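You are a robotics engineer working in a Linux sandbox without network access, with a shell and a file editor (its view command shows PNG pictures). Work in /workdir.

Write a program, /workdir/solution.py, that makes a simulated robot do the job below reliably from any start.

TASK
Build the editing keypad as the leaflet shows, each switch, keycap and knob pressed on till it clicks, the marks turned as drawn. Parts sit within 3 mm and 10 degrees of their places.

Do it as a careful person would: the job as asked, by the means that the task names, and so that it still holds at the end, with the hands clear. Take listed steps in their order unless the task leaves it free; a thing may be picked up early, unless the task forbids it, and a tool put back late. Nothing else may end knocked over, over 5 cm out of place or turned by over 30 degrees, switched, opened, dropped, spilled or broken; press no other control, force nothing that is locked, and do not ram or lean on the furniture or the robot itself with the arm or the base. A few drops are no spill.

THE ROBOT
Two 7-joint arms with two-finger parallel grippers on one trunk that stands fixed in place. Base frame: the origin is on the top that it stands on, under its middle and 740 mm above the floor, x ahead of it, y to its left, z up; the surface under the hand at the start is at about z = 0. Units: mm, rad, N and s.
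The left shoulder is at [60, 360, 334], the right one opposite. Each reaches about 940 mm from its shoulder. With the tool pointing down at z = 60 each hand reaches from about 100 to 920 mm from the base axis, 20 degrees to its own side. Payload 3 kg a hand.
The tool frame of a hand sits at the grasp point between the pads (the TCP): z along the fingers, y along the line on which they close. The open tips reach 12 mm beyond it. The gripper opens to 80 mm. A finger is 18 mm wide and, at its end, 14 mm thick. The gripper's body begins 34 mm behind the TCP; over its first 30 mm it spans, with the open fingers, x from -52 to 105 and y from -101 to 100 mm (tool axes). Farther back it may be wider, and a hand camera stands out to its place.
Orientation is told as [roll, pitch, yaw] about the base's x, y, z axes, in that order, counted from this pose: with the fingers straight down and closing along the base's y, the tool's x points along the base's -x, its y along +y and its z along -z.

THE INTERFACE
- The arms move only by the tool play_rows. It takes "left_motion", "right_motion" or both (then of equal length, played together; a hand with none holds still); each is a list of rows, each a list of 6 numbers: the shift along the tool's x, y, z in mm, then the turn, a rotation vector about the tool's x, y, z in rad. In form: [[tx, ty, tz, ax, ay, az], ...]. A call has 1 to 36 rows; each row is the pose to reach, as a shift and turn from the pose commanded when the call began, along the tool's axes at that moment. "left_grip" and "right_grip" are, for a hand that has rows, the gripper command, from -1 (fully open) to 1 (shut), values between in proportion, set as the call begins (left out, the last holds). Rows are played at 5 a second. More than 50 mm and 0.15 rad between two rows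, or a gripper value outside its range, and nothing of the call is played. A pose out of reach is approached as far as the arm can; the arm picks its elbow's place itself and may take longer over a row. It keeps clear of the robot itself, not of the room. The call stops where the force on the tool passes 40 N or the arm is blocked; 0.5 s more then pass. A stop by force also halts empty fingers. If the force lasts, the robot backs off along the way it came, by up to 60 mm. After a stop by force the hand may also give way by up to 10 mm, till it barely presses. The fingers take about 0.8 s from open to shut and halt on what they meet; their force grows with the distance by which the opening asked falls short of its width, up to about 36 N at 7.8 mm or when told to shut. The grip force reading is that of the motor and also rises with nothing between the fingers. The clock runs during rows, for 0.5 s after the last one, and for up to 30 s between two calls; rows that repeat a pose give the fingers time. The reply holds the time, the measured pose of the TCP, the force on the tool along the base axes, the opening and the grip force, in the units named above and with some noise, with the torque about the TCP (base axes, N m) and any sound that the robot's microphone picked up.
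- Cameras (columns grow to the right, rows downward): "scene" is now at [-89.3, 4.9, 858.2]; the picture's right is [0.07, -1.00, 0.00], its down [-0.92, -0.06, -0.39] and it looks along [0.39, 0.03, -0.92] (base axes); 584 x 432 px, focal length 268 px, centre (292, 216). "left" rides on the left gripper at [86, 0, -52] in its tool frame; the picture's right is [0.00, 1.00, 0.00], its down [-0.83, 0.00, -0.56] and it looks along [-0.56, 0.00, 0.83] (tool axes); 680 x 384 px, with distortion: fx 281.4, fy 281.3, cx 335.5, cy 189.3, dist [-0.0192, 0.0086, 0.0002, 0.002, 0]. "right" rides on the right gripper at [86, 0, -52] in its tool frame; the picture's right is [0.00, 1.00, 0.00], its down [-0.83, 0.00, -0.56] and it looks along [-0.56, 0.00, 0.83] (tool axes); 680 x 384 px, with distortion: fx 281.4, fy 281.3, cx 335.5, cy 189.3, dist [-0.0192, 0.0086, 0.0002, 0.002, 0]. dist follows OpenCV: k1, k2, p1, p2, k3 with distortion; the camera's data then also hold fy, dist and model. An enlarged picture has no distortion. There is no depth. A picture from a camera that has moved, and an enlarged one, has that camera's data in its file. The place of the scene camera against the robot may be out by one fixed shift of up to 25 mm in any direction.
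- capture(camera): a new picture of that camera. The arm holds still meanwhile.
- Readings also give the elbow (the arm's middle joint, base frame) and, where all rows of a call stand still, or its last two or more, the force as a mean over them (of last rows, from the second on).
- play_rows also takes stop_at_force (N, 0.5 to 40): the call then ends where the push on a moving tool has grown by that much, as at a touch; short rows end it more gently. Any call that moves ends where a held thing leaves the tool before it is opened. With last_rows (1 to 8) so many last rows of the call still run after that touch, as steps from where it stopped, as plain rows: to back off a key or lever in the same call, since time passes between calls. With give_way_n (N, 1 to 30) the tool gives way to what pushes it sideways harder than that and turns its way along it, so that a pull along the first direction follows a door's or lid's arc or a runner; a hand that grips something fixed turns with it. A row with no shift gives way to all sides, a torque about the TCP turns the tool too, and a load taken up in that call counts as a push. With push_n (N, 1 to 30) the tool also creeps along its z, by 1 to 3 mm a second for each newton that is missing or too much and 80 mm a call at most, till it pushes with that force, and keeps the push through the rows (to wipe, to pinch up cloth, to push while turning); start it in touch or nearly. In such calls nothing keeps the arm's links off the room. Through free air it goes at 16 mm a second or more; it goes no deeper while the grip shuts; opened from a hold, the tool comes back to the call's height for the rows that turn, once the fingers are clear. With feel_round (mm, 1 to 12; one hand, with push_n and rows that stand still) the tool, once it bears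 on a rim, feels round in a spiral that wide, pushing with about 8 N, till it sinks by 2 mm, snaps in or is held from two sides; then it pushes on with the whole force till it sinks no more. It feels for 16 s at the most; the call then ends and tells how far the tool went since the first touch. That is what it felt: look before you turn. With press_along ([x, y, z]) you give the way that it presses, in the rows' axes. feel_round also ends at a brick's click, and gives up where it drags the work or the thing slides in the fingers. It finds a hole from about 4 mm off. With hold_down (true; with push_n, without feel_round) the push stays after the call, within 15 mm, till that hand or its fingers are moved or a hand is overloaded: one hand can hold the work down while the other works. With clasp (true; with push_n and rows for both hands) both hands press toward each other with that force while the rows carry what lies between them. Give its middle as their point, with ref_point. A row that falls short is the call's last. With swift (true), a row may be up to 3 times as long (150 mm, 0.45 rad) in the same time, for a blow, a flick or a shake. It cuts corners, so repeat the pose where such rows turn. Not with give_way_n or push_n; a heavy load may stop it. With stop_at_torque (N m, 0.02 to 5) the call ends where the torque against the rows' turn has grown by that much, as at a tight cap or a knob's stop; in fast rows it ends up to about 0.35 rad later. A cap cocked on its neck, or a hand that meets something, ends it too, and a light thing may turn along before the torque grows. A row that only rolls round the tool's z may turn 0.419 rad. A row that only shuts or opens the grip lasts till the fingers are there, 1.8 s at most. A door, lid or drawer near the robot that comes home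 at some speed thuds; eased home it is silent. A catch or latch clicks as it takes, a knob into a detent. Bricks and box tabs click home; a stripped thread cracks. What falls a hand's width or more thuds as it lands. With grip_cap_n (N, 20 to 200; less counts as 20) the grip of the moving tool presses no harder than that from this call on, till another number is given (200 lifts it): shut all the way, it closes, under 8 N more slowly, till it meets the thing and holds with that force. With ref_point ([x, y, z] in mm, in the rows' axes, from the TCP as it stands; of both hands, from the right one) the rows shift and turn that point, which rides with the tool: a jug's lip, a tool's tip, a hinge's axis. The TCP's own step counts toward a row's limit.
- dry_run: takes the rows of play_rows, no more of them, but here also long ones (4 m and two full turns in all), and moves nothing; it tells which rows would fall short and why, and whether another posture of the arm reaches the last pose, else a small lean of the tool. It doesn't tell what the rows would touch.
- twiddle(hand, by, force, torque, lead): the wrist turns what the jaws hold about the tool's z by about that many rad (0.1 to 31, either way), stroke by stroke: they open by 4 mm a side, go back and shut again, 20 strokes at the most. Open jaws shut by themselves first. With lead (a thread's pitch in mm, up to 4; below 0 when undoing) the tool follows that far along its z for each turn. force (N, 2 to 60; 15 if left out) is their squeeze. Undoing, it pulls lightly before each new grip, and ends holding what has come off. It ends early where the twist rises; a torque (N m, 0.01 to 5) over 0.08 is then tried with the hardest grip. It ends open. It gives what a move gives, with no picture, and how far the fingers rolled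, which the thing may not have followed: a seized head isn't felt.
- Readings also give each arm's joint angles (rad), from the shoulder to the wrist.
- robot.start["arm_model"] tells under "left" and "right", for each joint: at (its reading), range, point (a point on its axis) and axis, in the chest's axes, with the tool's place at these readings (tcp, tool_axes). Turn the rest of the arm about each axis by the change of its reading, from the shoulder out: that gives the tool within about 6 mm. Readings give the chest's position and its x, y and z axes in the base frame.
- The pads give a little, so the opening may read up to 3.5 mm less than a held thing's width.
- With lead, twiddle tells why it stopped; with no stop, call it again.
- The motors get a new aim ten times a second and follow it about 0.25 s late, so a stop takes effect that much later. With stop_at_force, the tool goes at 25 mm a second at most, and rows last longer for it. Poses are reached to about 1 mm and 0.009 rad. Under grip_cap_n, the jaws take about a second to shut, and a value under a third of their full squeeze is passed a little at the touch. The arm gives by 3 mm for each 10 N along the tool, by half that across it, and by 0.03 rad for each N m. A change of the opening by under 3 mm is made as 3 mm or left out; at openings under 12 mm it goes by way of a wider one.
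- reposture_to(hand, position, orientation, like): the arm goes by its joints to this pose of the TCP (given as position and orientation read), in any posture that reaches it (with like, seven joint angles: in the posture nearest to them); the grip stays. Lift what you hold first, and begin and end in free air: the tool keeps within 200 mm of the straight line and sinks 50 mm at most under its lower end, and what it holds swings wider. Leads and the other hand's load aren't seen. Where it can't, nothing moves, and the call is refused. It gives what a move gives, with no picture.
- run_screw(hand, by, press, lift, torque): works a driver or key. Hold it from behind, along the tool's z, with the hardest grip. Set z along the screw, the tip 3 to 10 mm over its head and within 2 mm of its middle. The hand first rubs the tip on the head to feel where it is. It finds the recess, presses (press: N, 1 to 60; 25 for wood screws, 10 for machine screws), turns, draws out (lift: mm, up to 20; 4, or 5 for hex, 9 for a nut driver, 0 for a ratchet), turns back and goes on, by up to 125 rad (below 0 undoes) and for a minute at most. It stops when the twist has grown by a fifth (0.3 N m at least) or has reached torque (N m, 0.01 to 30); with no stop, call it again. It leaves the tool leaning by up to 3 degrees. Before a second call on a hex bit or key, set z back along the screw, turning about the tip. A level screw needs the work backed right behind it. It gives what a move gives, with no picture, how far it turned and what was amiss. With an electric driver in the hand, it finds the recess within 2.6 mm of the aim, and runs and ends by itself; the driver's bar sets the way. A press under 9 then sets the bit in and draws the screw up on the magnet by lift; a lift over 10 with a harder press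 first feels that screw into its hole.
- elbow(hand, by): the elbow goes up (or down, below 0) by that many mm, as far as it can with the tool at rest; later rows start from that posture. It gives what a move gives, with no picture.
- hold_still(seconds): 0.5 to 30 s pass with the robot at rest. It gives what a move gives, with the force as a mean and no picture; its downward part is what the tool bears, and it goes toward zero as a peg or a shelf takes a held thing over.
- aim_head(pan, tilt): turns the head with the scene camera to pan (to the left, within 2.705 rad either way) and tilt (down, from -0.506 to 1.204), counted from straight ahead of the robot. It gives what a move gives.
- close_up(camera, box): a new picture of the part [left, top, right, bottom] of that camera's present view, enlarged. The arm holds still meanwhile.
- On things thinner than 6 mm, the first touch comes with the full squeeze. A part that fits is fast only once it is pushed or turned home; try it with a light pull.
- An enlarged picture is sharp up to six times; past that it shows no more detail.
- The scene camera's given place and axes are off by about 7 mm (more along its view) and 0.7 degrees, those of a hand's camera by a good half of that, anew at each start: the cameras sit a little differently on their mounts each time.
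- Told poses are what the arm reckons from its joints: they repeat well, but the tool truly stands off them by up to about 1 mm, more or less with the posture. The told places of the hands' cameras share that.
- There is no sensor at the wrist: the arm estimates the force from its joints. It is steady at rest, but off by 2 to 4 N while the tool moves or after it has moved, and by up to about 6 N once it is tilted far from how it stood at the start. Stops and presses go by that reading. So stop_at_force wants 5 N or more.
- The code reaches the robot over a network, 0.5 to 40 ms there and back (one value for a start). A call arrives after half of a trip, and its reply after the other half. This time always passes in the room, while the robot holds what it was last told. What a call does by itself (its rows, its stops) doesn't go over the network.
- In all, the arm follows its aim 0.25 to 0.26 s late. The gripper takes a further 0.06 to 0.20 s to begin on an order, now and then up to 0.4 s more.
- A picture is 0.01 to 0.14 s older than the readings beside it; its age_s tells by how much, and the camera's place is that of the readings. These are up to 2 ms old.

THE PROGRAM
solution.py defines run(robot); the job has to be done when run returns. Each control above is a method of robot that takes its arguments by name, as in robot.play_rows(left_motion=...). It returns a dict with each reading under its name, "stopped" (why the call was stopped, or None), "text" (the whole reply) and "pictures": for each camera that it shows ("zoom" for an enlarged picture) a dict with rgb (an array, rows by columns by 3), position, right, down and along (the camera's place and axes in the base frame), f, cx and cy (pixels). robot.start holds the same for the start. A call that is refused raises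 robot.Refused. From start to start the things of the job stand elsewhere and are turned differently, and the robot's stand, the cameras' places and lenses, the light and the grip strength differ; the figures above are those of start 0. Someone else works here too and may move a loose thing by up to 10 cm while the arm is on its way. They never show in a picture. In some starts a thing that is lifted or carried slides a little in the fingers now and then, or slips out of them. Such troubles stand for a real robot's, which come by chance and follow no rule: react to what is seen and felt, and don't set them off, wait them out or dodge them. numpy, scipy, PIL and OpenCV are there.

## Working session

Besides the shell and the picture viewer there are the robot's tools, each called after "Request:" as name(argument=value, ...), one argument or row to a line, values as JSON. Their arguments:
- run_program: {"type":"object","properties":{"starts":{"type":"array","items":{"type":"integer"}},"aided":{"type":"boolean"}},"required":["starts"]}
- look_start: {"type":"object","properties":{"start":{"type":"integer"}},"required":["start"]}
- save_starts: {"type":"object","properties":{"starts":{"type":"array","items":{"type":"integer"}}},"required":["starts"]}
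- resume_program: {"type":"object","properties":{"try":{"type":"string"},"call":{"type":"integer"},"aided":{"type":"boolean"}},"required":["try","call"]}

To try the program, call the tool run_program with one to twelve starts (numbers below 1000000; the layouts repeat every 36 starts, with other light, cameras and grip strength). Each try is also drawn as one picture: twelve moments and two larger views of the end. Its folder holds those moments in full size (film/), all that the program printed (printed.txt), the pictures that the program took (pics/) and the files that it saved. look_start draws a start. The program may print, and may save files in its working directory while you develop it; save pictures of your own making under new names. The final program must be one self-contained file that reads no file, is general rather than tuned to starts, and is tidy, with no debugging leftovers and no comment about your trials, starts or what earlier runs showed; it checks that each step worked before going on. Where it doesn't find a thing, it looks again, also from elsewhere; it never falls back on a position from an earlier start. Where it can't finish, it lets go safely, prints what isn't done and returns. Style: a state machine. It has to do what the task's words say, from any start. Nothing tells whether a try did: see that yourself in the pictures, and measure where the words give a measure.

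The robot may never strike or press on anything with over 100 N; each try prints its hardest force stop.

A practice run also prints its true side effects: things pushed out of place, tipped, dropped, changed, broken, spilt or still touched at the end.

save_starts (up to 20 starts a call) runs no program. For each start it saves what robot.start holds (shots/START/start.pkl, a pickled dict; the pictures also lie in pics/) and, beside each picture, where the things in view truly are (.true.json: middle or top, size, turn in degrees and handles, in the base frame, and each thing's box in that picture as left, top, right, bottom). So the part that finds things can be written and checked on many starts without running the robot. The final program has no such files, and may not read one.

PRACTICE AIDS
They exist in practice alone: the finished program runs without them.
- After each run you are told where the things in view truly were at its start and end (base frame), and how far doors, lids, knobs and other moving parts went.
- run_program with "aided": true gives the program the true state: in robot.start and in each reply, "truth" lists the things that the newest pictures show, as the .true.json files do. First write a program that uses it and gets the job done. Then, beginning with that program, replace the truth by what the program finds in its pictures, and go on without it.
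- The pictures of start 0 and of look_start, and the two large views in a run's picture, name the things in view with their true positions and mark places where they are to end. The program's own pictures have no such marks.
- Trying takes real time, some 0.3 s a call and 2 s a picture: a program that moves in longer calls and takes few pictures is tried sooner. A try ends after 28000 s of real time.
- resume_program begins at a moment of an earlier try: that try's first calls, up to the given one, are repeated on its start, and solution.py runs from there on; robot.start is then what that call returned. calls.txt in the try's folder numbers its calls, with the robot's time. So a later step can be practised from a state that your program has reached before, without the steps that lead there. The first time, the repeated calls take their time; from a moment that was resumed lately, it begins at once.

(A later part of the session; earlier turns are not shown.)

Request:
run_program(
  starts=[0,1,2,3,4,5,6,7,8,9,10,11],
)

```text
start 0: the program ran to its end; ended at 748 s after 803 calls; force stops 1, the hardest at 40 N; side effects: none; picture: runs/019_start0/film.png
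truly, at the start (base frame, mm): keypad case middle [335.0, 165.0, 19.0], turned -165.0 degrees; green keycap middle [151.0, -242.0, 5.0], turned -49.0 degrees; red keycap middle [329.0, 53.0, 5.0], turned 46.0 degrees; orange keycap middle [167.0, -96.0, 5.0], turned 144.0 degrees; knurled knob middle [382.0, 362.0, 9.0], turned -111.0 degrees; knurled knob middle [232.0, -184.0, 9.0], turned 130.0 degrees; leaflet middle [601.0, 106.0, 133.0], turned -92.0 degrees
truly, at the end (base frame, mm): keypad case middle [324.0, 165.0, 19.0], turned -165.0 degrees; white keycap middle [399.0, 164.0, 36.0], turned -164.0 degrees; green keycap middle [375.0, 157.0, 36.0], turned -165.0 degrees; yellow keycap middle [350.0, 151.0, 36.0], turned 15.0 degrees; purple keycap middle [302.0, 137.0, 36.0], turned -165.0 degrees; key switch middle [302.0, 137.0, 27.0], turned 15.0 degrees; red keycap middle [387.0, 206.0, 36.0], turned 15.0 degrees; key switch middle [375.0, 157.0, 27.0], turned 106.0 degrees; blue keycap middle [363.0, 200.0, 36.0], turned 105.0 degrees; pink keycap middle [339.0, 193.0, 36.0], turned -164.0 degrees; key switch middle [399.0, 164.0, 27.0], turned 15.0 degrees; orange keycap middle [315.0, 186.0, 36.0], turned -165.0 degrees; knurled knob middle [265.0, 127.0, 35.0], turned -164.0 degrees; knurled knob middle [253.0, 169.0, 35.0], turned 151.0 degrees
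The keypad is built.

start 1: the program ran to its end; ended at 763 s after 832 calls; force stops 0; side effects: none; picture: runs/019_start1/film.png
truly, at the start (base frame, mm): keypad case middle [169.0, -67.0, 19.0], turned -128.0 degrees; key switch middle [394.0, 274.0, 8.0], turned -154.0 degrees; black keycap middle [497.0, -252.0, 5.0], turned 2.0 degrees; purple keycap middle [445.0, 66.0, 5.0], turned -124.0 degrees; red keycap middle [430.0, -176.0, 5.0], turned -113.0 degrees; key switch middle [447.0, 265.0, 8.0], turned -96.0 degrees; pink keycap middle [397.0, 108.0, 5.0], turned -57.0 degrees; knurled knob middle [302.0, 152.0, 9.0], turned -141.0 degrees; knurled knob middle [364.0, -245.0, 9.0], turned -60.0 degrees; leaflet middle [588.0, -4.0, 133.0], turned -89.0 degrees
truly, at the end (base frame, mm): keypad case middle [171.0, -68.0, 19.0], turned -127.0 degrees; key switch middle [151.0, -57.0, 27.0], turned 53.0 degrees; key switch middle [171.0, -103.0, 27.0], turned 53.0 degrees; yellow keycap middle [201.0, -64.0, 36.0], turned -128.0 degrees; black keycap middle [186.0, -84.0, 36.0], turned 143.0 degrees; purple keycap middle [171.0, -103.0, 36.0], turned -128.0 degrees; key switch middle [167.0, -37.0, 27.0], turned -127.0 degrees; pink keycap middle [167.0, -37.0, 36.0], turned -127.0 degrees; orange keycap middle [151.0, -57.0, 36.0], turned -38.0 degrees; knurled knob middle [147.0, -134.0, 35.0], turned -152.0 degrees; knurled knob middle [112.0, -108.0, 35.0], turned -143.0 degrees
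SLID 567.0 black keycap [-1.53 -2.52  0.  ] 0.01 1.0
SLID 585.7 black keycap [-1.53 -0.04  0.  ] 0.01 1.0
SLID 694.7 knob 1 [-2.09 -1.03  0.01] 0.01 1.0
The keypad is built.

start 2: the program ran to its end; ended at 852 s after 841 calls; force stops 5, the hardest at 40 N; side effects: none; picture: runs/019_start2/film.png
truly, at the start (base frame, mm): keypad case middle [329.0, 152.0, 19.0], turned 86.0 degrees; green keycap middle [416.0, 15.0, 5.0], turned 45.0 degrees; key switch middle [408.0, 308.0, 8.0], turned -119.0 degrees; red keycap middle [461.0, 26.0, 5.0], turned -65.0 degrees; pink keycap middle [135.0, 41.0, 5.0], turned -161.0 degrees; orange keycap middle [159.0, -63.0, 5.0], turned -70.0 degrees; knurled knob middle [280.0, 306.0, 9.0], turned -56.0 degrees; knurled knob middle [209.0, -170.0, 9.0], turned 169.0 degrees; leaflet middle [606.0, 179.0, 133.0], turned -90.0 degrees
truly, at the end (base frame, mm): keypad case middle [321.0, 142.0, 19.0], turned 77.0 degrees; white keycap middle [284.0, 77.0, 36.0], turned 77.0 degrees; key switch middle [327.0, 67.0, 27.0], turned 168.0 degrees; green keycap middle [290.0, 101.0, 36.0], turned 78.0 degrees; yellow keycap middle [295.0, 125.0, 36.0], turned -103.0 degrees; black keycap middle [301.0, 150.0, 36.0], turned 167.0 degrees; key switch middle [344.0, 140.0, 27.0], turned -13.0 degrees; red keycap middle [327.0, 67.0, 36.0], turned 77.0 degrees; blue keycap middle [147.0, 280.0, 5.0], turned 129.0 degrees; pink keycap middle [338.0, 116.0, 36.0], turned -102.0 degrees; key switch middle [333.0, 91.0, 27.0], turned -103.0 degrees; orange keycap middle [344.0, 140.0, 36.0], turned -13.0 degrees; knurled knob middle [358.0, 203.0, 35.0], turned 16.0 degrees; knurled knob middle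 [315.0, 212.0, 35.0], turned 154.0 degrees
Not done: blue keycap

start 3: the program ran to its end; ended at 1112 s after 1234 calls; force stops 0; side effects: none; picture: runs/019_start3/film.png
truly, at the start (base frame, mm): keypad case middle [292.0, 54.0, 19.0], turned 170.0 degrees; white keycap middle [295.0, -69.0, 5.0], turned 60.0 degrees; green keycap middle [163.0, 186.0, 5.0], turned 143.0 degrees; yellow keycap middle [136.0, -15.0, 5.0], turned -27.0 degrees; black keycap middle [218.0, -160.0, 5.0], turned 53.0 degrees; purple keycap middle [487.0, -157.0, 5.0], turned -159.0 degrees; red keycap middle [278.0, -188.0, 5.0], turned -120.0 degrees; blue keycap middle [276.0, 220.0, 5.0], turned -88.0 degrees; key switch middle [482.0, 411.0, 8.0], turned 59.0 degrees; orange keycap middle [270.0, -134.0, 5.0], turned 8.0 degrees; knurled knob middle [363.0, 307.0, 9.0], turned -112.0 degrees; knurled knob middle [358.0, -129.0, 9.0], turned 57.0 degrees; leaflet middle [583.0, 157.0, 133.0], turned -87.0 degrees
truly, at the end (base frame, mm): keypad case middle [292.0, 54.0, 19.0], turned 170.0 degrees; key switch middle [319.0, 290.0, 8.0], turned -56.0 degrees; white keycap middle [295.0, -69.0, 5.0], turned 60.0 degrees; green keycap middle [163.0, 186.0, 5.0], turned 143.0 degrees; key switch middle [435.0, 91.0, 8.0], turned -71.0 degrees; yellow keycap middle [136.0, -15.0, 5.0], turned -27.0 degrees; key switch middle [291.0, 159.0, 8.0], turned 21.0 degrees; black keycap middle [218.0, -160.0, 5.0], turned 53.0 degrees; key switch middle [307.0, 377.0, 8.0], turned 154.0 degrees; red keycap middle [278.0, -188.0, 5.0], turned -120.0 degrees; key switch middle [346.0, 223.0, 8.0], turned 118.0 degrees; blue keycap middle [276.0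, 220.0, 5.0], turned -88.0 degrees; key switch middle [51.0, 133.0, 8.0], turned 46.0 degrees; pink keycap middle [321.0, 167.0, 5.0], turned 118.0 degrees; orange keycap middle [270.0, -134.0, 5.0], turned 8.0 degrees; knurled knob middle [363.0, 307.0, 9.0], turned -112.0 degrees
SLID 940.5 switch 1 [-0.04  2.57 -0.  ] 0.01 0.21
Not done: switch 1, switch 2, switch 3, switch 4, switch 5, switch 6, switch 7, switch 8, switch 9, white keycap, green keycap, yellow keycap, black keycap, purple keycap, red keycap, blue keycap, pink keycap, orange keycap, knob 1, knob 2

start 4: the program ran to its end; ended at 1107 s after 1112 calls; force stops 1, the hardest at 40 N; side effects: none; picture: runs/019_start4/film.png
truly, at the start (base frame, mm): keypad case middle [299.0, 189.0, 19.0], turned -93.0 degrees; white keycap middle [156.0, -20.0, 5.0], turned 121.0 degrees; green keycap middle [421.0, -28.0, 5.0], turned 33.0 degrees; yellow keycap middle [442.0, 288.0, 5.0], turned 3.0 degrees; black keycap middle [371.0, -105.0, 5.0], turned 136.0 degrees; purple keycap middle [267.0, 42.0, 5.0], turned -53.0 degrees; red keycap middle [323.0, 45.0, 5.0], turned -54.0 degrees; key switch middle [427.0, 128.0, 8.0], turned 46.0 degrees; blue keycap middle [456.0, 60.0, 5.0], turned 14.0 degrees; pink keycap middle [426.0, 185.0, 5.0], turned 169.0 degrees; orange keycap middle [368.0, -28.0, 5.0], turned -8.0 degrees; knurled knob middle [502.0, -61.0, 9.0], turned 119.0 degrees; leaflet middle [591.0, 232.0, 133.0], turned -88.0 degrees
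truly, at the end (base frame, mm): keypad case middle [297.0, 193.0, 19.0], turned -91.0 degrees; key switch middle [275.0, 241.0, 27.0], turned -180.0 degrees; white keycap middle [320.0, 265.0, 36.0], turned -93.0 degrees; key switch middle [319.0, 215.0, 27.0], turned 179.0 degrees; green keycap middle [320.0, -23.0, 5.0], turned -91.0 degrees; key switch middle [318.0, 165.0, 27.0], turned 178.0 degrees; yellow keycap middle [319.0, 215.0, 36.0], turned -92.0 degrees; key switch middle [318.0, 190.0, 27.0], turned -92.0 degrees; black keycap middle [318.0, 190.0, 36.0], turned 179.0 degrees; key switch middle [300.0, 114.0, 32.0], turned -71.0 degrees; purple keycap middle [260.0, 27.0, 5.0], turned -91.0 degrees; red keycap middle [323.0, 45.0, 5.0], turned -54.0 degrees; key switch middle [319.0, 240.0, 27.0], turned -3.0 degrees; blue keycap middle [380.0, 29.0, 5.0], turned -91.0 degrees; key switch middle [320.0, 265.0, 27.0], turned -91.0 degrees; pink keycap middle [261.0, -31.0, 5.0], turned 89.0 degrees
MISHAP 320.9 switch 0.0 [254.6 253.1  68.1]
SLID 373.2 switch 6 [-0.15 -0.6   0.  ] 0.03 0.48
SLID 393.2 switch 8 [ 0.54 -1.18  0.  ] 0.02 0.47
SLID 436.1 switch 9 [-0.47 -1.    0.  ] 0.03 0.46
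MISHAP 458.3 switch 13.0 [330.4   0.2 199.9]
SLID 479.2 switch 6 [-0.86 -1.91  0.  ] 0.03 0.47
SLID 503.1 switch 8 [-1.26 -1.26  0.  ] 0.01 0.45
SLID 526.9 switch 9 [-0.76 -0.94 -0.  ] 0.04 0.47
MISHAP 549.3 switch 13.2 [329.8  -0.2 199.6]
MISHAP 581.0 switch 0.0 [276.  200.4  67.8]
SLID 779.5 purple keycap [-0.39  1.5   0.  ] 0.01 0.46
SLID 846.7 green keycap [ 1.65  1.85 -0.  ] 0.03 0.52
SLID 875.2 pink keycap [0.03 0.07 0.  ] 0.01 0.42
SLID 903.3 blue keycap [-0.33 -0.79  0.  ] 0.01 0.47
SLID 1012.6 green keycap [0.45 2.72 0.01] 0.0 0.53
SLID 1038.9 purple keycap [ 0.26  3.01 -0.  ] 0.01 0.48
SLID 1059.6 blue keycap [ 0.45  0.02 -0.  ] 0.02 0.44
SLID 1088.9 pink keycap [1.42 0.79 0.  ] 0.01 0.39
Not done: switch 6, switch 8, switch 9, green keycap, purple keycap, red keycap, blue keycap, pink keycap, orange keycap, knob 1, knob 2

start 5: the program ran to its end; ended at 881 s after 946 calls; force stops 1, the hardest at 40 N; side effects: none; picture: runs/019_start5/film.png
truly, at the start (base frame, mm): keypad case middle [219.0, -44.0, 19.0], turned 162.0 degrees; white keycap middle [178.0, -257.0, 5.0], turned 110.0 degrees; green keycap middle [355.0, -229.0, 5.0], turned 50.0 degrees; purple keycap middle [130.0, -224.0, 5.0], turned -47.0 degrees; red keycap middle [330.0, -166.0, 5.0], turned 64.0 degrees; pink keycap middle [418.0, -301.0, 5.0], turned 24.0 degrees; knurled knob middle [210.0, 340.0, 9.0], turned -19.0 degrees; knurled knob middle [314.0, 83.0, 9.0], turned 43.0 degrees; leaflet middle [572.0, 29.0, 133.0], turned -86.0 degrees
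truly, at the end (base frame, mm): keypad case middle [220.0, -52.0, 19.0], turned 160.0 degrees; key switch middle [257.0, -88.0, 27.0], turned -20.0 degrees; white keycap middle [280.0, -97.0, 36.0], turned 160.0 degrees; green keycap middle [257.0, -88.0, 36.0], turned 160.0 degrees; yellow keycap middle [233.0, -80.0, 36.0], turned 160.0 degrees; black keycap middle [210.0, -71.0, 36.0], turned -110.0 degrees; purple keycap middle [186.0, -63.0, 36.0], turned 160.0 degrees; red keycap middle [295.0, -55.0, 36.0], turned 70.0 degrees; key switch middle [186.0, -63.0, 27.0], turned -20.0 degrees; blue keycap middle [272.0, -47.0, 36.0], turned -109.0 degrees; key switch middle [280.0, -97.0, 27.0], turned -20.0 degrees; pink keycap middle [248.0, -38.0, 36.0], turned 160.0 degrees; orange keycap middle [225.0, -30.0, 36.0], turned -20.0 degrees; knurled knob middle [150.0, -49.0, 35.0], turned -36.0 degrees; knurled knob middle [165.0, -8.0, 35.0], turned 52.0 degrees
SLID 368.9 switch 9 [ 0.29 -0.74  0.  ] 0.01 0.53
SLID 393.0 switch 9 [-2.08 -0.44 -0.  ] 0.01 1.0
SLID 434.1 black keycap [-1.95  0.37 -0.01] 0.05 1.0
SLID 482.9 black keycap [-1.68 -1.04 -0.  ] 0.01 1.0
SLID 548.1 pink keycap [-1.81 -0.86  0.  ] 0.01 1.0
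SLID 587.3 pink keycap [-2.   -0.84 -0.  ] 0.01 1.0
The keypad is built.

start 6: the program ran to its end; ended at 1115 s after 973 calls; force stops 4, the hardest at 46 N; side effects: kp cap blue is still touched; picture: runs/019_start6/film.png
truly, at the start (base frame, mm): keypad case middle [280.0, 190.0, 19.0], turned -90.0 degrees; green keycap middle [167.0, -24.0, 5.0], turned 167.0 degrees; key switch middle [423.0, 188.0, 8.0], turned -87.0 degrees; blue keycap middle [445.0, 276.0, 5.0], turned 73.0 degrees; knurled knob middle [174.0, 118.0, 9.0], turned 129.0 degrees; leaflet middle [594.0, 165.0, 133.0], turned -88.0 degrees
truly, at the end (base frame, mm): keypad case middle [281.0, 181.0, 19.0], turned -89.0 degrees; key switch middle [257.0, 253.0, 27.0], turned -89.0 degrees; white keycap middle [301.0, 253.0, 36.0], turned -90.0 degrees; key switch middle [301.0, 253.0, 27.0], turned 1.0 degrees; green keycap middle [301.0, 228.0, 36.0], turned -89.0 degrees; key switch middle [302.0, 178.0, 27.0], turned -90.0 degrees; yellow keycap middle [301.0, 203.0, 36.0], turned -89.0 degrees; key switch middle [301.0, 203.0, 27.0], turned -89.0 degrees; black keycap middle [302.0, 178.0, 36.0], turned -90.0 degrees; purple keycap middle [302.0, 153.0, 36.0], turned -89.0 degrees; key switch middle [301.0, 228.0, 27.0], turned -89.0 degrees; red keycap middle [257.0, 253.0, 36.0], turned 1.0 degrees; key switch middle [302.0, 153.0, 27.0], turned -179.0 degrees; blue keycap middle [330.0, -560.0, 233.0], turned 55.0 degrees; pink keycap middle [380.0, 23.0, 5.0], turned 91.0 degrees; key switch middle [140.0, 259.0, 8.0], turned -105.0 degrees
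MISHAP 221.5 switch 0.0 [178.9 165.4  67.9]
SLID 443.0 white keycap [ 3.54 -0.32  0.01] 0.03 0.9
SLID 555.5 green keycap [ 2.68 -0.53  0.02] 0.05 0.73
SLID 705.1 orange keycap [-1.67 -1.52 -0.  ] 0.02 1.0
SLID 785.4 orange keycap [-2.11 -0.88 -0.01] 0.01 0.99
SLID 940.5 blue keycap [-1.73 -0.54 -0.  ] 0.01 1.0
SLID 1030.3 orange keycap [-1.78 -0.81 -0.01] 0.01 1.0
Not done: switch 7, switch 8, switch 9, white keycap, blue keycap, pink keycap, orange keycap, knob 1, knob 2

start 7: the program ran to its end; ended at 1106 s after 1087 calls; force stops 1, the hardest at 40 N; side effects: none; picture: runs/019_start7/film.png
truly, at the start (base frame, mm): keypad case middle [228.0, 258.0, 19.0], turned -112.0 degrees; white keycap middle [415.0, 184.0, 5.0], turned -178.0 degrees; green keycap middle [538.0, -72.0, 5.0], turned 160.0 degrees; yellow keycap middle [389.0, 307.0, 5.0], turned 118.0 degrees; key switch middle [462.0, 165.0, 8.0], turned 138.0 degrees; key switch middle [461.0, 398.0, 8.0], turned 79.0 degrees; key switch middle [419.0, 495.0, 8.0], turned -133.0 degrees; pink keycap middle [386.0, 113.0, 5.0], turned -133.0 degrees; key switch middle [420.0, 456.0, 8.0], turned -164.0 degrees; knurled knob middle [351.0, -42.0, 9.0], turned 29.0 degrees; leaflet middle [604.0, 185.0, 133.0], turned -89.0 degrees
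truly, at the end (base frame, mm): keypad case middle [228.0, 255.0, 19.0], turned -113.0 degrees; key switch middle [152.0, 458.0, 8.0], turned 16.0 degrees; key switch middle [389.0, -231.0, 8.0], turned 67.0 degrees; purple keycap middle [62.0, 125.0, 5.0], turned 167.0 degrees; knurled knob middle [316.0, 95.0, 9.0], turned 80.0 degrees; knurled knob middle [351.0, -42.0, 9.0], turned 29.0 degrees
Not done: switch 6, switch 7, switch 8, switch 9, white keycap, green keycap, yellow keycap, black keycap, purple keycap, red keycap, blue keycap, pink keycap, orange keycap, knob 1, knob 2

start 8: the program ran to its end; ended at 1111 s after 991 calls; force stops 1, the hardest at 40 N; side effects: kp switch is still touched; picture: runs/019_start8/film.png
truly, at the start (base frame, mm): keypad case middle [187.0, -74.0, 19.0], turned -23.0 degrees; key switch middle [415.0, 290.0, 8.0], turned 4.0 degrees; key switch middle [448.0, 197.0, 8.0], turned -68.0 degrees; orange keycap middle [470.0, -5.0, 5.0], turned 172.0 degrees; knurled knob middle [318.0, 102.0, 9.0], turned 60.0 degrees; knurled knob middle [59.0, -219.0, 9.0], turned -28.0 degrees; leaflet middle [599.0, 61.0, 133.0], turned -92.0 degrees
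truly, at the end (base frame, mm): keypad case middle [187.0, -79.0, 19.0], turned -22.0 degrees; white keycap middle [300.0, 182.0, 5.0], turned 29.0 degrees; key switch middle [181.0, -101.0, 27.0], turned -22.0 degrees; green keycap middle [356.0, -36.0, 5.0], turned -171.0 degrees; key switch middle [198.0, -60.0, 27.0], turned 158.0 degrees; key switch middle [213.0, -40.0, 32.0], turned 68.0 degrees; black keycap middle [219.0, 66.0, 5.0], turned 19.0 degrees; key switch middle [330.0, 560.0, 228.0], turned -56.0 degrees; key switch middle [151.0, -42.0, 27.0], turned 68.0 degrees; red keycap middle [267.0, 52.0, 5.0], turned 1.0 degrees; key switch middle [158.0, -92.0, 27.0], turned 69.0 degrees; blue keycap middle [371.0, 95.0, 5.0], turned 11.0 degrees; key switch middle [221.0, -70.0, 27.0], turned 158.0 degrees; key switch middle [175.0, -51.0, 27.0], turned -112.0 degrees; knurled knob middle [318.0, 102.0, 9.0], turned 60.0 degrees; knurled knob middle [59.0, -219.0, 9.0], turned -28.0 degrees
MISHAP 117.3 switch 0.0 [254.6  93.4  68. ]
SLID 194.6 switch 2 [ 1.72 -0.72  0.  ] 0.01 0.92
MISHAP 215.1 switch 0.0 [162.7 -65.7  68.5]
SLID 231.8 switch 7 [1.71 0.01 0.  ] 0.0 0.92
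Not done: switch 1, switch 6, white keycap, green keycap, yellow keycap, black keycap, purple keycap, red keycap, blue keycap, pink keycap, orange keycap, knob 1, knob 2

start 9: the program ran to its end; ended at 1111 s after 1065 calls; force stops 11, the hardest at 40 N; side effects: none; picture: runs/019_start9/film.png
truly, at the start (base frame, mm): keypad case middle [291.0, 54.0, 19.0], turned -96.0 degrees; white keycap middle [250.0, -207.0, 5.0], turned 109.0 degrees; green keycap middle [461.0, 59.0, 5.0], turned 10.0 degrees; key switch middle [494.0, 282.0, 8.0], turned -1.0 degrees; key switch middle [408.0, 134.0, 8.0], turned -154.0 degrees; pink keycap middle [503.0, -205.0, 5.0], turned -116.0 degrees; knurled knob middle [242.0, 341.0, 9.0], turned -49.0 degrees; knurled knob middle [425.0, 179.0, 9.0], turned 120.0 degrees; leaflet middle [608.0, 36.0, 133.0], turned -90.0 degrees
truly, at the end (base frame, mm): keypad case middle [287.0, 60.0, 19.0], turned -94.0 degrees; key switch middle [472.0, -26.0, 7.0], turned 85.0 degrees; white keycap middle [312.0, 131.0, 36.0], turned -94.0 degrees; green keycap middle [311.0, 106.0, 36.0], turned -94.0 degrees; yellow keycap middle [309.0, 81.0, 36.0], turned -94.0 degrees; key switch middle [312.0, 131.0, 27.0], turned -6.0 degrees; purple keycap middle [306.0, 31.0, 36.0], turned -94.0 degrees; red keycap middle [401.0, 12.0, 5.0], turned 177.0 degrees; blue keycap middle [393.0, 176.0, 5.0], turned 161.0 degrees; key switch middle [311.0, 106.0, 27.0], turned 87.0 degrees; pink keycap middle [265.0, 84.0, 36.0], turned -101.0 degrees; orange keycap middle [263.0, 59.0, 36.0], turned 87.0 degrees; knurled knob middle [242.0, 341.0, 9.0], turned -49.0 degrees; knurled knob middle [426.0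, 179.0, 9.0], turned 120.0 degrees
SLID 65.7 switch 1 [ 2.51  0.51 -0.01] 0.01 0.71
SLID 85.3 switch 2 [ 1.5   0.94 -0.  ] 0.01 0.51
SLID 180.5 switch 6 [ 1.82  0.33 -0.01] 0.0 0.55
SLID 212.2 switch 7 [ 1.01  1.52 -0.  ] 0.01 0.53
MISHAP 369.9 switch 0.0 [400.2 -18.9  67.3]
SLID 653.6 blue keycap [-2.14  1.29 -0.  ] 0.01 0.77
SLID 744.4 blue keycap [-2.16  0.45 -0.01] 0.02 0.99
SLID 776.0 blue keycap [ 0.97 -0.24 -0.  ] 0.0 0.54
SLID 893.6 red keycap [-2.11  0.1  -0.  ] 0.02 0.78
SLID 923.6 red keycap [-2.05  1.42  0.  ] 0.02 0.83
Not done: switch 6, switch 7, red keycap, blue keycap, knob 1, knob 2

start 10: the program ran to its end; ended at 1114 s after 977 calls; force stops 7, the hardest at 40 N; side effects: kp cap orange is still touched; picture: runs/019_start10/film.png
truly, at the start (base frame, mm): keypad case middle [280.0, 90.0, 19.0], turned -90.0 degrees; key switch middle [422.0, 279.0, 8.0], turned 74.0 degrees; key switch middle [428.0, 40.0, 8.0], turned 36.0 degrees; key switch middle [370.0, 421.0, 8.0], turned 98.0 degrees; black keycap middle [387.0, 3.0, 5.0], turned 171.0 degrees; key switch middle [418.0, 180.0, 8.0], turned -135.0 degrees; blue keycap middle [394.0, -59.0, 5.0], turned 20.0 degrees; key switch middle [479.0, 271.0, 8.0], turned -101.0 degrees; pink keycap middle [412.0, 141.0, 5.0], turned -28.0 degrees; orange keycap middle [372.0, 89.0, 5.0], turned 95.0 degrees; knurled knob middle [250.0, -79.0, 9.0], turned -174.0 degrees; knurled knob middle [455.0, -128.0, 9.0], turned -19.0 degrees; leaflet middle [590.0, 1.0, 133.0], turned -91.0 degrees
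truly, at the end (base frame, mm): keypad case middle [276.0, 96.0, 19.0], turned -89.0 degrees; key switch middle [296.0, 144.0, 27.0], turned 2.0 degrees; white keycap middle [296.0, 169.0, 36.0], turned -89.0 degrees; key switch middle [298.0, 69.0, 27.0], turned -89.0 degrees; green keycap middle [296.0, 144.0, 36.0], turned -89.0 degrees; yellow keycap middle [297.0, 119.0, 36.0], turned 91.0 degrees; black keycap middle [297.0, 94.0, 36.0], turned 91.0 degrees; key switch middle [252.0, 143.0, 27.0], turned 91.0 degrees; purple keycap middle [298.0, 69.0, 36.0], turned -89.0 degrees; red keycap middle [252.0, 168.0, 36.0], turned 91.0 degrees; key switch middle [297.0, 119.0, 27.0], turned 91.0 degrees; blue keycap middle [252.0, 143.0, 36.0], turned 1.0 degrees; key switch middle [297.0, 94.0, 27.0], turned -178.0 degrees; pink keycap middle [254.0, 119.0, 29.0], turned -90.0 degrees; key switch middle [296.0, 169.0, 27.0], turned -178.0 degrees; orange keycap middle [330.0, -560.0, 232.0], turned -124.0 degrees
MISHAP 81.0 switch 0.0 [301.6 161.   67.5]
MISHAP 134.2 switch 0.0 [423.7 279.   67.9]
MISHAP 227.1 switch 0.0 [367.3 415.   68.1]
MISHAP 268.8 switch 0.0 [419.9 182.9  67.7]
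MISHAP 718.2 pink keycap 0.0 [253.6 115.   67.3]
SLID 965.2 orange keycap [-1.83  1.83 -0.01] 0.03 0.78
Not done: switch 8, switch 9, pink keycap, orange keycap, knob 1, knob 2

start 11: the program ran to its end; ended at 1112 s after 1088 calls; force stops 7, the hardest at 42 N; side effects: none; picture: runs/019_start11/film.png
truly, at the start (base frame, mm): keypad case middle [188.0, -76.0, 19.0], turned 88.0 degrees; white keycap middle [450.0, -158.0, 5.0], turned -7.0 degrees; green keycap middle [268.0, 86.0, 5.0], turned 46.0 degrees; yellow keycap middle [427.0, 22.0, 5.0], turned -109.0 degrees; key switch middle [110.0, 213.0, 8.0], turned 9.0 degrees; black keycap middle [397.0, -220.0, 5.0], turned 111.0 degrees; key switch middle [281.0, -35.0, 8.0], turned 8.0 degrees; purple keycap middle [363.0, -117.0, 5.0], turned 170.0 degrees; key switch middle [433.0, 134.0, 8.0], turned -15.0 degrees; red keycap middle [506.0, -221.0, 5.0], turned 162.0 degrees; blue keycap middle [416.0, -259.0, 5.0], turned -108.0 degrees; pink keycap middle [463.0, -93.0, 5.0], turned -20.0 degrees; key switch middle [307.0, -190.0, 8.0], turned -22.0 degrees; orange keycap middle [73.0, -183.0, 5.0], turned -59.0 degrees; knurled knob middle [382.0, -12.0, 9.0], turned -120.0 degrees; knurled knob middle [240.0, -260.0, 9.0], turned -4.0 degrees
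truly, at the end (base frame, mm): keypad case middle [184.0, -83.0, 19.0], turned 89.0 degrees; key switch middle [163.0, -79.0, 27.0], turned -92.0 degrees; white keycap middle [450.0, -158.0, 5.0], turned -7.0 degrees; key switch middle [163.0, -54.0, 27.0], turned 89.0 degrees; green keycap middle [234.0, -71.0, 29.0], turned 52.0 degrees; key switch middle [207.0, -80.0, 27.0], turned 89.0 degrees; yellow keycap middle [162.0, -104.0, 36.0], turned -91.0 degrees; key switch middle [161.0, -154.0, 27.0], turned -92.0 degrees; black keycap middle [163.0, -79.0, 36.0], turned 178.0 degrees; key switch middle [162.0, -129.0, 27.0], turned 88.0 degrees; purple keycap middle [163.0, -54.0, 36.0], turned 88.0 degrees; key switch middle [206.0, -130.0, 27.0], turned 88.0 degrees; red keycap middle [305.0, -109.0, 5.0], turned 179.0 degrees; key switch middle [162.0, -104.0, 27.0], turned -92.0 degrees; blue keycap middle [206.0, -130.0, 36.0], turned -92.0 degrees; key switch middle [206.0, -105.0, 27.0], turned 89.0 degrees
MISHAP 101.1 switch 0.0 [166.9 -98.1  67.6]
SLID 121.8 switch 3 [ 1.95 -0.14  0.01] 0.02 0.97
MISHAP 316.2 switch 0.0 [232.8  17.6  69.6]
MISHAP 335.8 switch 13.3 [330.4  -0.2 199.8]
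SLID 491.1 switch 3 [-1.56  0.17  0.01] 0.0 0.91
MISHAP 727.8 green keycap 0.0 [250.5 -59.5 137. ]
MISHAP 749.3 green keycap 0.0 [216.3 -85.8 109. ]
SLID 769.2 yellow keycap [-1.77 -0.51  0.  ] 0.0 1.0
SLID 858.6 purple keycap [-1.61 -0.88  0.  ] 0.01 1.0
MISHAP 882.4 yellow keycap 17.2 [ 176.7 -100.4   67.4]
SLID 1038.2 red keycap [-1.63 -0.84 -0.01] 0.01 1.0
SLID 1087.0 red keycap [-2.66 -0.28 -0.  ] 0.03 1.0
Not done: switch 6, white keycap, green keycap, red keycap, orange keycap, knob 1, knob 2
```

```bash
cd /workdir && wc -l src/*.py dev/*.py && ls runs | tail -20
```

```text
   124 src/10_geometry.py
   109 src/20_kit.py
   168 src/30_vision.py
   210 src/40_finding.py
   178 src/50_arms.py
    65 src/60_bench.py
   136 src/70_plans.py
   368 src/80_builder.py
    35 dev/base.py
    26 dev/brief.py
    33 dev/collect.py
    12 dev/data.py
    10 dev/dbg.py
     5 dev/ed.py
    19 dev/eval_hand.py
    20 dev/eval_parts.py
    96 dev/exp.py
    15 dev/mont.py
    29 dev/runs.py
    25 dev/survey_run.py
    11 dev/t1.py
    47 dev/t2.py
    17 dev/t3.py
    79 dev/t4.py
    12 dev/t5.py
    91 dev/vis.py
  1940 total
013_start18
013_start19
014_start0
015_start0
016_start0
017_start0
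017_start2
018_start0
019_start0
019_start1
019_start10
019_start11
019_start2
019_start3
019_start4
019_start5
019_start6
019_start7
019_start8
019_start9
```

```bash
cd /workdir && cat src/00_*.py src/10_geometry.py src/20_kit.py
```

```text
import itertools

import cv2
import numpy as np
from scipy import ndimage
from scipy.optimize import least_squares
from scipy.spatial import ConvexHull
from scipy.spatial.transform import Rotation

# ---------------------------------------------------------------- geometry

QUARTER = np.pi / 2
UP = np.array([0.0, 0.0, 1.0])


def wrap(angle, period=2 * np.pi):
    return (angle + period / 2) % period - period / 2


def turn(vector):
    return cv2.Rodrigues(np.asarray(vector, float))[0]


def turn_vector(matrix):
    return Rotation.from_matrix(matrix).as_rotvec()


class Pose:
    """A rigid placement: position p (mm) and axes R (as columns)."""

    def __init__(self, p=(0, 0, 0), R=None):
        self.p = np.array(p, float)
        self.R = np.eye(3) if R is None else R

    @staticmethod
    def flat(x, y, z, yaw=0.0):
        return Pose((x, y, z), turn((0, 0, yaw)))

    def __matmul__(self, other):
        return Pose(self.p + self.R @ other.p, self.R @ other.R)

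    def __call__(self, points):
        return np.asarray(points, float) @ self.R.T + self.p

    def inverse(self):
        return Pose(-self.R.T @ self.p, self.R.T)

    def moved(self, shift):
        return Pose(self.p + shift, self.R)

    def nudged(self, step):
        """Shifted and turned along its own axes by a six-vector."""
        return self @ Pose(step[:3], turn(step[3:6]))

    def step_to(self, other):
        relative = self.inverse() @ other
        return np.r_[relative.p, turn_vector(relative.R)]

    @property
    def yaw(self):
        return float(np.arctan2(-self.R[0, 1], self.R[1, 1]))

    @property
    def tilt(self):
        return float(np.arccos(min(1.0, abs(self.R[2, 2]))))


TOOL_DOWN = np.diag([-1.0, 1.0, -1.0])


def tool_pose(position, yaw, pitch=0.0):
    return Pose(position, turn((0, 0, yaw)) @ turn((0, pitch, 0)) @ TOOL_DOWN)


def rectangle(x0, x1, y0, y1):
    return np.array([(x0, y0), (x1, y0), (x1, y1), (x0, y1)], float)


def square(half):
    return rectangle(-half, half, -half, half)


def disc(radius, sides=24):
    angles = np.arange(sides) * 2 * np.pi / sides
    return radius * np.stack([np.cos(angles), np.sin(angles)], 1)


def rounded(half, radius):
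    corner = [half - radius + radius * np.array([np.cos(a), np.sin(a)]) for a in (0, QUARTER / 2, QUARTER)]
    return np.vstack([np.array(corner) @ turn((0, 0, k * QUARTER))[:2, :2].T for k in range(4)])


def at_height(outline, z):
    return np.c_[outline, np.full(len(outline), z)]


def grid(low, high, spacing):
    counts = np.ceil(np.subtract(high, low) / spacing).astype(int) + 1
    axes = [np.linspace(*span) for span in zip(low, high, counts)]
    return np.stack(np.meshgrid(*axes), -1).reshape(-1, len(axes))


class Solid:
    """The convex body spanned by level outlines, given as (outline, height) pairs."""

    def __init__(self, *levels):
        self.points = np.vstack([at_height(outline, z) for outline, z in levels])
        self.planes = np.unique(ConvexHull(self.points).equations.round(6), axis=0)

    def gap(self, points):
        """How near the points come to the body, at the least."""
        return float((points @ self.planes[:, :3].T + self.planes[:, 3]).max(1).min())

    def hides(self, eye, points, grow=-0.08):
        start = self.planes[:, :3] @ eye + self.planes[:, 3] - grow
        rate = (points - eye) @ self.planes[:, :3].T
        crossing = -start / np.where(np.abs(rate) < 1e-9, 1e-9, rate)
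        enter = np.where(rate < 0, crossing, -np.inf).max(1)
        leave = np.where(rate >= 0, crossing, np.inf).min(1)
        return (enter < leave) & (enter < 1) & (leave > 0)


def prism(outline, bottom, top):
    return Solid((outline, bottom), (outline, top))
# ---------------------------------------------------------------- the kit

DARKER, LIGHTER, TEALER, ANY = np.full(3, -0.58), np.full(3, 0.58), np.array([-0.95, -0.2, -0.2]), np.zeros(3)


class Shape:
    """What a camera sees of a thing: convex solids; flat marks, each a counter-clockwise outline with
    the way the colour changes on entering it (`contrast` is that for the solids); and covers, solids that
    only hide what lies behind them."""

    def __init__(self, solids=(), marks=(), covers=(), spacing=0.5, contrast=ANY):
        self.solids, self.marks, self.covers = list(solids), list(marks), list(covers)
        self.spacing, self.contrast = spacing, contrast


class Kind:
    """A kind of part: its shape, the turn after which it looks the same, and the colours of body and mark."""

    def __init__(self, name, group, shape, period, colours):
        self.name, self.group, self.shape, self.period = name, group, shape, period
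        self.colours = np.array(colours, float)
        self.face, self.top, self.width, self.tips = SIZES[group]
        self.outline = square(self.width / 2) if period else disc(self.width / 2, 16)
        self.body = prism(self.outline, 0, self.top)


# Heights over the underside of a part's marked face and its top, its width, and where the finger tips hold it.
SIZES = {"switch": (12.0, 15.7, 15.7, 7.3), "keycap": (10.8, 10.8, 18.3, 1.0), "knob": (17.8, 17.8, 22.4, 4.0)}
WHITE, INK = (255, 255, 255), (45, 43, 43)


def keycap(name, colours, quarters, *marks):
    body = Solid((rounded(9.15, 1.2), 0), (rounded(9.15, 1.2), 3.35), (rounded(7.6, 1.8), 10), (rounded(6.8, 1.3), 10.5))
    contrast = LIGHTER if colours[1] is WHITE else DARKER
    shape = Shape([body], [(at_height(np.array(mark, float), 10.8), contrast) for mark in marks])
    return Kind(name + " keycap", "keycap", shape, quarters * QUARTER, colours)


ARROWS = [np.array([(x, -3.22), (x + 4.93, 0), (x, 3.22)]) for x in (-4.93, 0)]
PLUS = [np.array([(4.45, -1.14), (4.45, 1.14), (1.14, 1.14)]) @ turn((0, 0, k * QUARTER))[:2, :2].T for k in range(4)]
# The keycaps in the leaflet's order, with their marks as drawn when the shafts are on the right.
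KEYCAPS = [
    keycap("white", ((226, 228, 227), INK), 4, *[-arrow for arrow in ARROWS]),
    keycap("green", ((76, 148, 91), WHITE), 4, [(-3.2, -4.3), (4.5, 0), (-3.2, 4.3)]),
    keycap("yellow", ((231, 197, 72), INK), 2, rectangle(1, 3.35, -3.85, 3.85), rectangle(-3.35, -1, -3.85, 3.85)),
    keycap("black", ((52, 54, 56), WHITE), 1, square(3.43)),
    keycap("purple", ((116, 86, 157), WHITE), 4, *ARROWS),
    keycap("red", ((180, 62, 60), WHITE), 1, disc(3.93)),
    keycap("blue", ((60, 108, 183), WHITE), 1, np.vstack(PLUS)),
    keycap("pink", ((229, 150, 174), INK), 2, rectangle(-4.4, 4.4, -1.12, 1.12)),
    keycap("orange", ((218, 126, 61), INK), 1, disc(4.55, 4)),
]
SWITCH = Kind("switch", "switch", Shape(
    [Solid((rounded(6.1, 0.4), 0), (rounded(6.92, 0.5), 1.35), (rounded(6.92, 0.5), 5.25)),
     prism(rounded(7.85, 0.7), 5.25, 6.2),
     Solid((rounded(7.48, 0.7), 6.2), (rounded(7.17, 0.7), 10.2), (rounded(5.9, 0.7), 11.9)),
     prism(rectangle(-2.07, 2.07, -0.7, 0.7), 11.9, 15.75), prism(rectangle(-0.7, 0.7, -2.07, 2.07), 11.9, 15.75)],
    [(at_height(square(3.45), 12.0), TEALER)]), QUARTER, ((190, 200, 201), (40, 135, 128)))
KNOB = Kind("knob", "knob", Shape(
    [Solid((disc(10.55), 0), (disc(11.2), 1.5), (disc(11.3), 16), (disc(10.15), 17.8))], contrast=DARKER),
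    None, ((45, 47, 52), (45, 47, 52)))
KINDS = [SWITCH, KNOB] + KEYCAPS

# The case's frame lies on the table under its middle, x toward the shafts, y toward the longer row.
CASE_HALF = np.array([94.8, 52.4])
PLATE_Z, SHAFT_Z = 24.0, 38.0
SOCKETS = np.array([(-71.75 + 25 * i, y) for y, count in ((21, 5), (-23, 4)) for i in range(count)], float)
SHAFTS = np.array([(67.25, 21), (67.25, -23)])
SOCKET_HALF = 7.13
CASE_RIM = rectangle(-CASE_HALF[0], CASE_HALF[0], -CASE_HALF[1], CASE_HALF[1])
CASE_BODY = Solid((CASE_RIM, 0), (CASE_RIM, PLATE_Z), (rectangle(-81, 79, -35, 33), 45))


class Slot:
    """The place of one part on the case. `rim` and `seat` are the heights of the part's underside
    when it first meets what it goes on, and when it has clicked home."""

    def __init__(self, name, kind, spot, rim, seat):
        self.name, self.kind, self.rim, self.home = name, kind, rim, Pose((*spot, seat))
        half = kind.width / 2 - 0.3
        self.cover = Solid((square(half) + spot, PLATE_Z), (square(half - 1.5) + spot, seat + kind.face - 0.6))
        self.filled, self.tries = False, 0


def make_slots():
    """The leaflet's steps: all switches, then all keycaps, then the knobs."""
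    return ([Slot(f"switch {i + 1}", SWITCH, spot, PLATE_Z, 19.15) for i, spot in enumerate(SOCKETS)]
            + [Slot(kind.name, kind, spot, 34.9, 31.2) for kind, spot in zip(KEYCAPS, SOCKETS)]
            + [Slot(f"knob {i + 1}", KNOB, spot, SHAFT_Z, 26.2) for i, spot in enumerate(SHAFTS)])


def case_shape(slots):
    """The case with the parts that are on it so far."""
    marks = [(at_height(CASE_RIM, PLATE_Z), ANY)]
    for spot, switch, cap in zip(SOCKETS, slots, slots[len(SOCKETS):]):
        top = cap if cap.filled else switch
        if top.filled:
            marks += [(top.home(outline), contrast) for outline, contrast in top.kind.shape.marks]
        else:
            marks.append((at_height(square(SOCKET_HALF) + spot, PLATE_Z), DARKER))
    return Shape([], marks, [slot.cover for slot in slots if slot.filled], spacing=1.2)


# The leaflet's frame lies on the table at the middle of its foot, x toward its back.
LEAFLET_HALF, LEAFLET_DEPTH, LEAFLET_HEIGHT = 210.0, 192.0, 265.0
LEAFLET = Shape([], [(np.array([(0, LEAFLET_HALF, 0), (0, -LEAFLET_HALF, 0), (LEAFLET_DEPTH, -LEAFLET_HALF, LEAFLET_HEIGHT),
                                (LEAFLET_DEPTH, LEAFLET_HALF, LEAFLET_HEIGHT)]), LIGHTER)], spacing=8.0)
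LEAFLET_BODY = Solid((rectangle(0, LEAFLET_DEPTH + 30, -LEAFLET_HALF, LEAFLET_HALF), 0),
                     (rectangle(LEAFLET_DEPTH, LEAFLET_DEPTH + 30, -LEAFLET_HALF, LEAFLET_HALF), LEAFLET_HEIGHT))cat: 'src/00_*.py': No such file or directory
```

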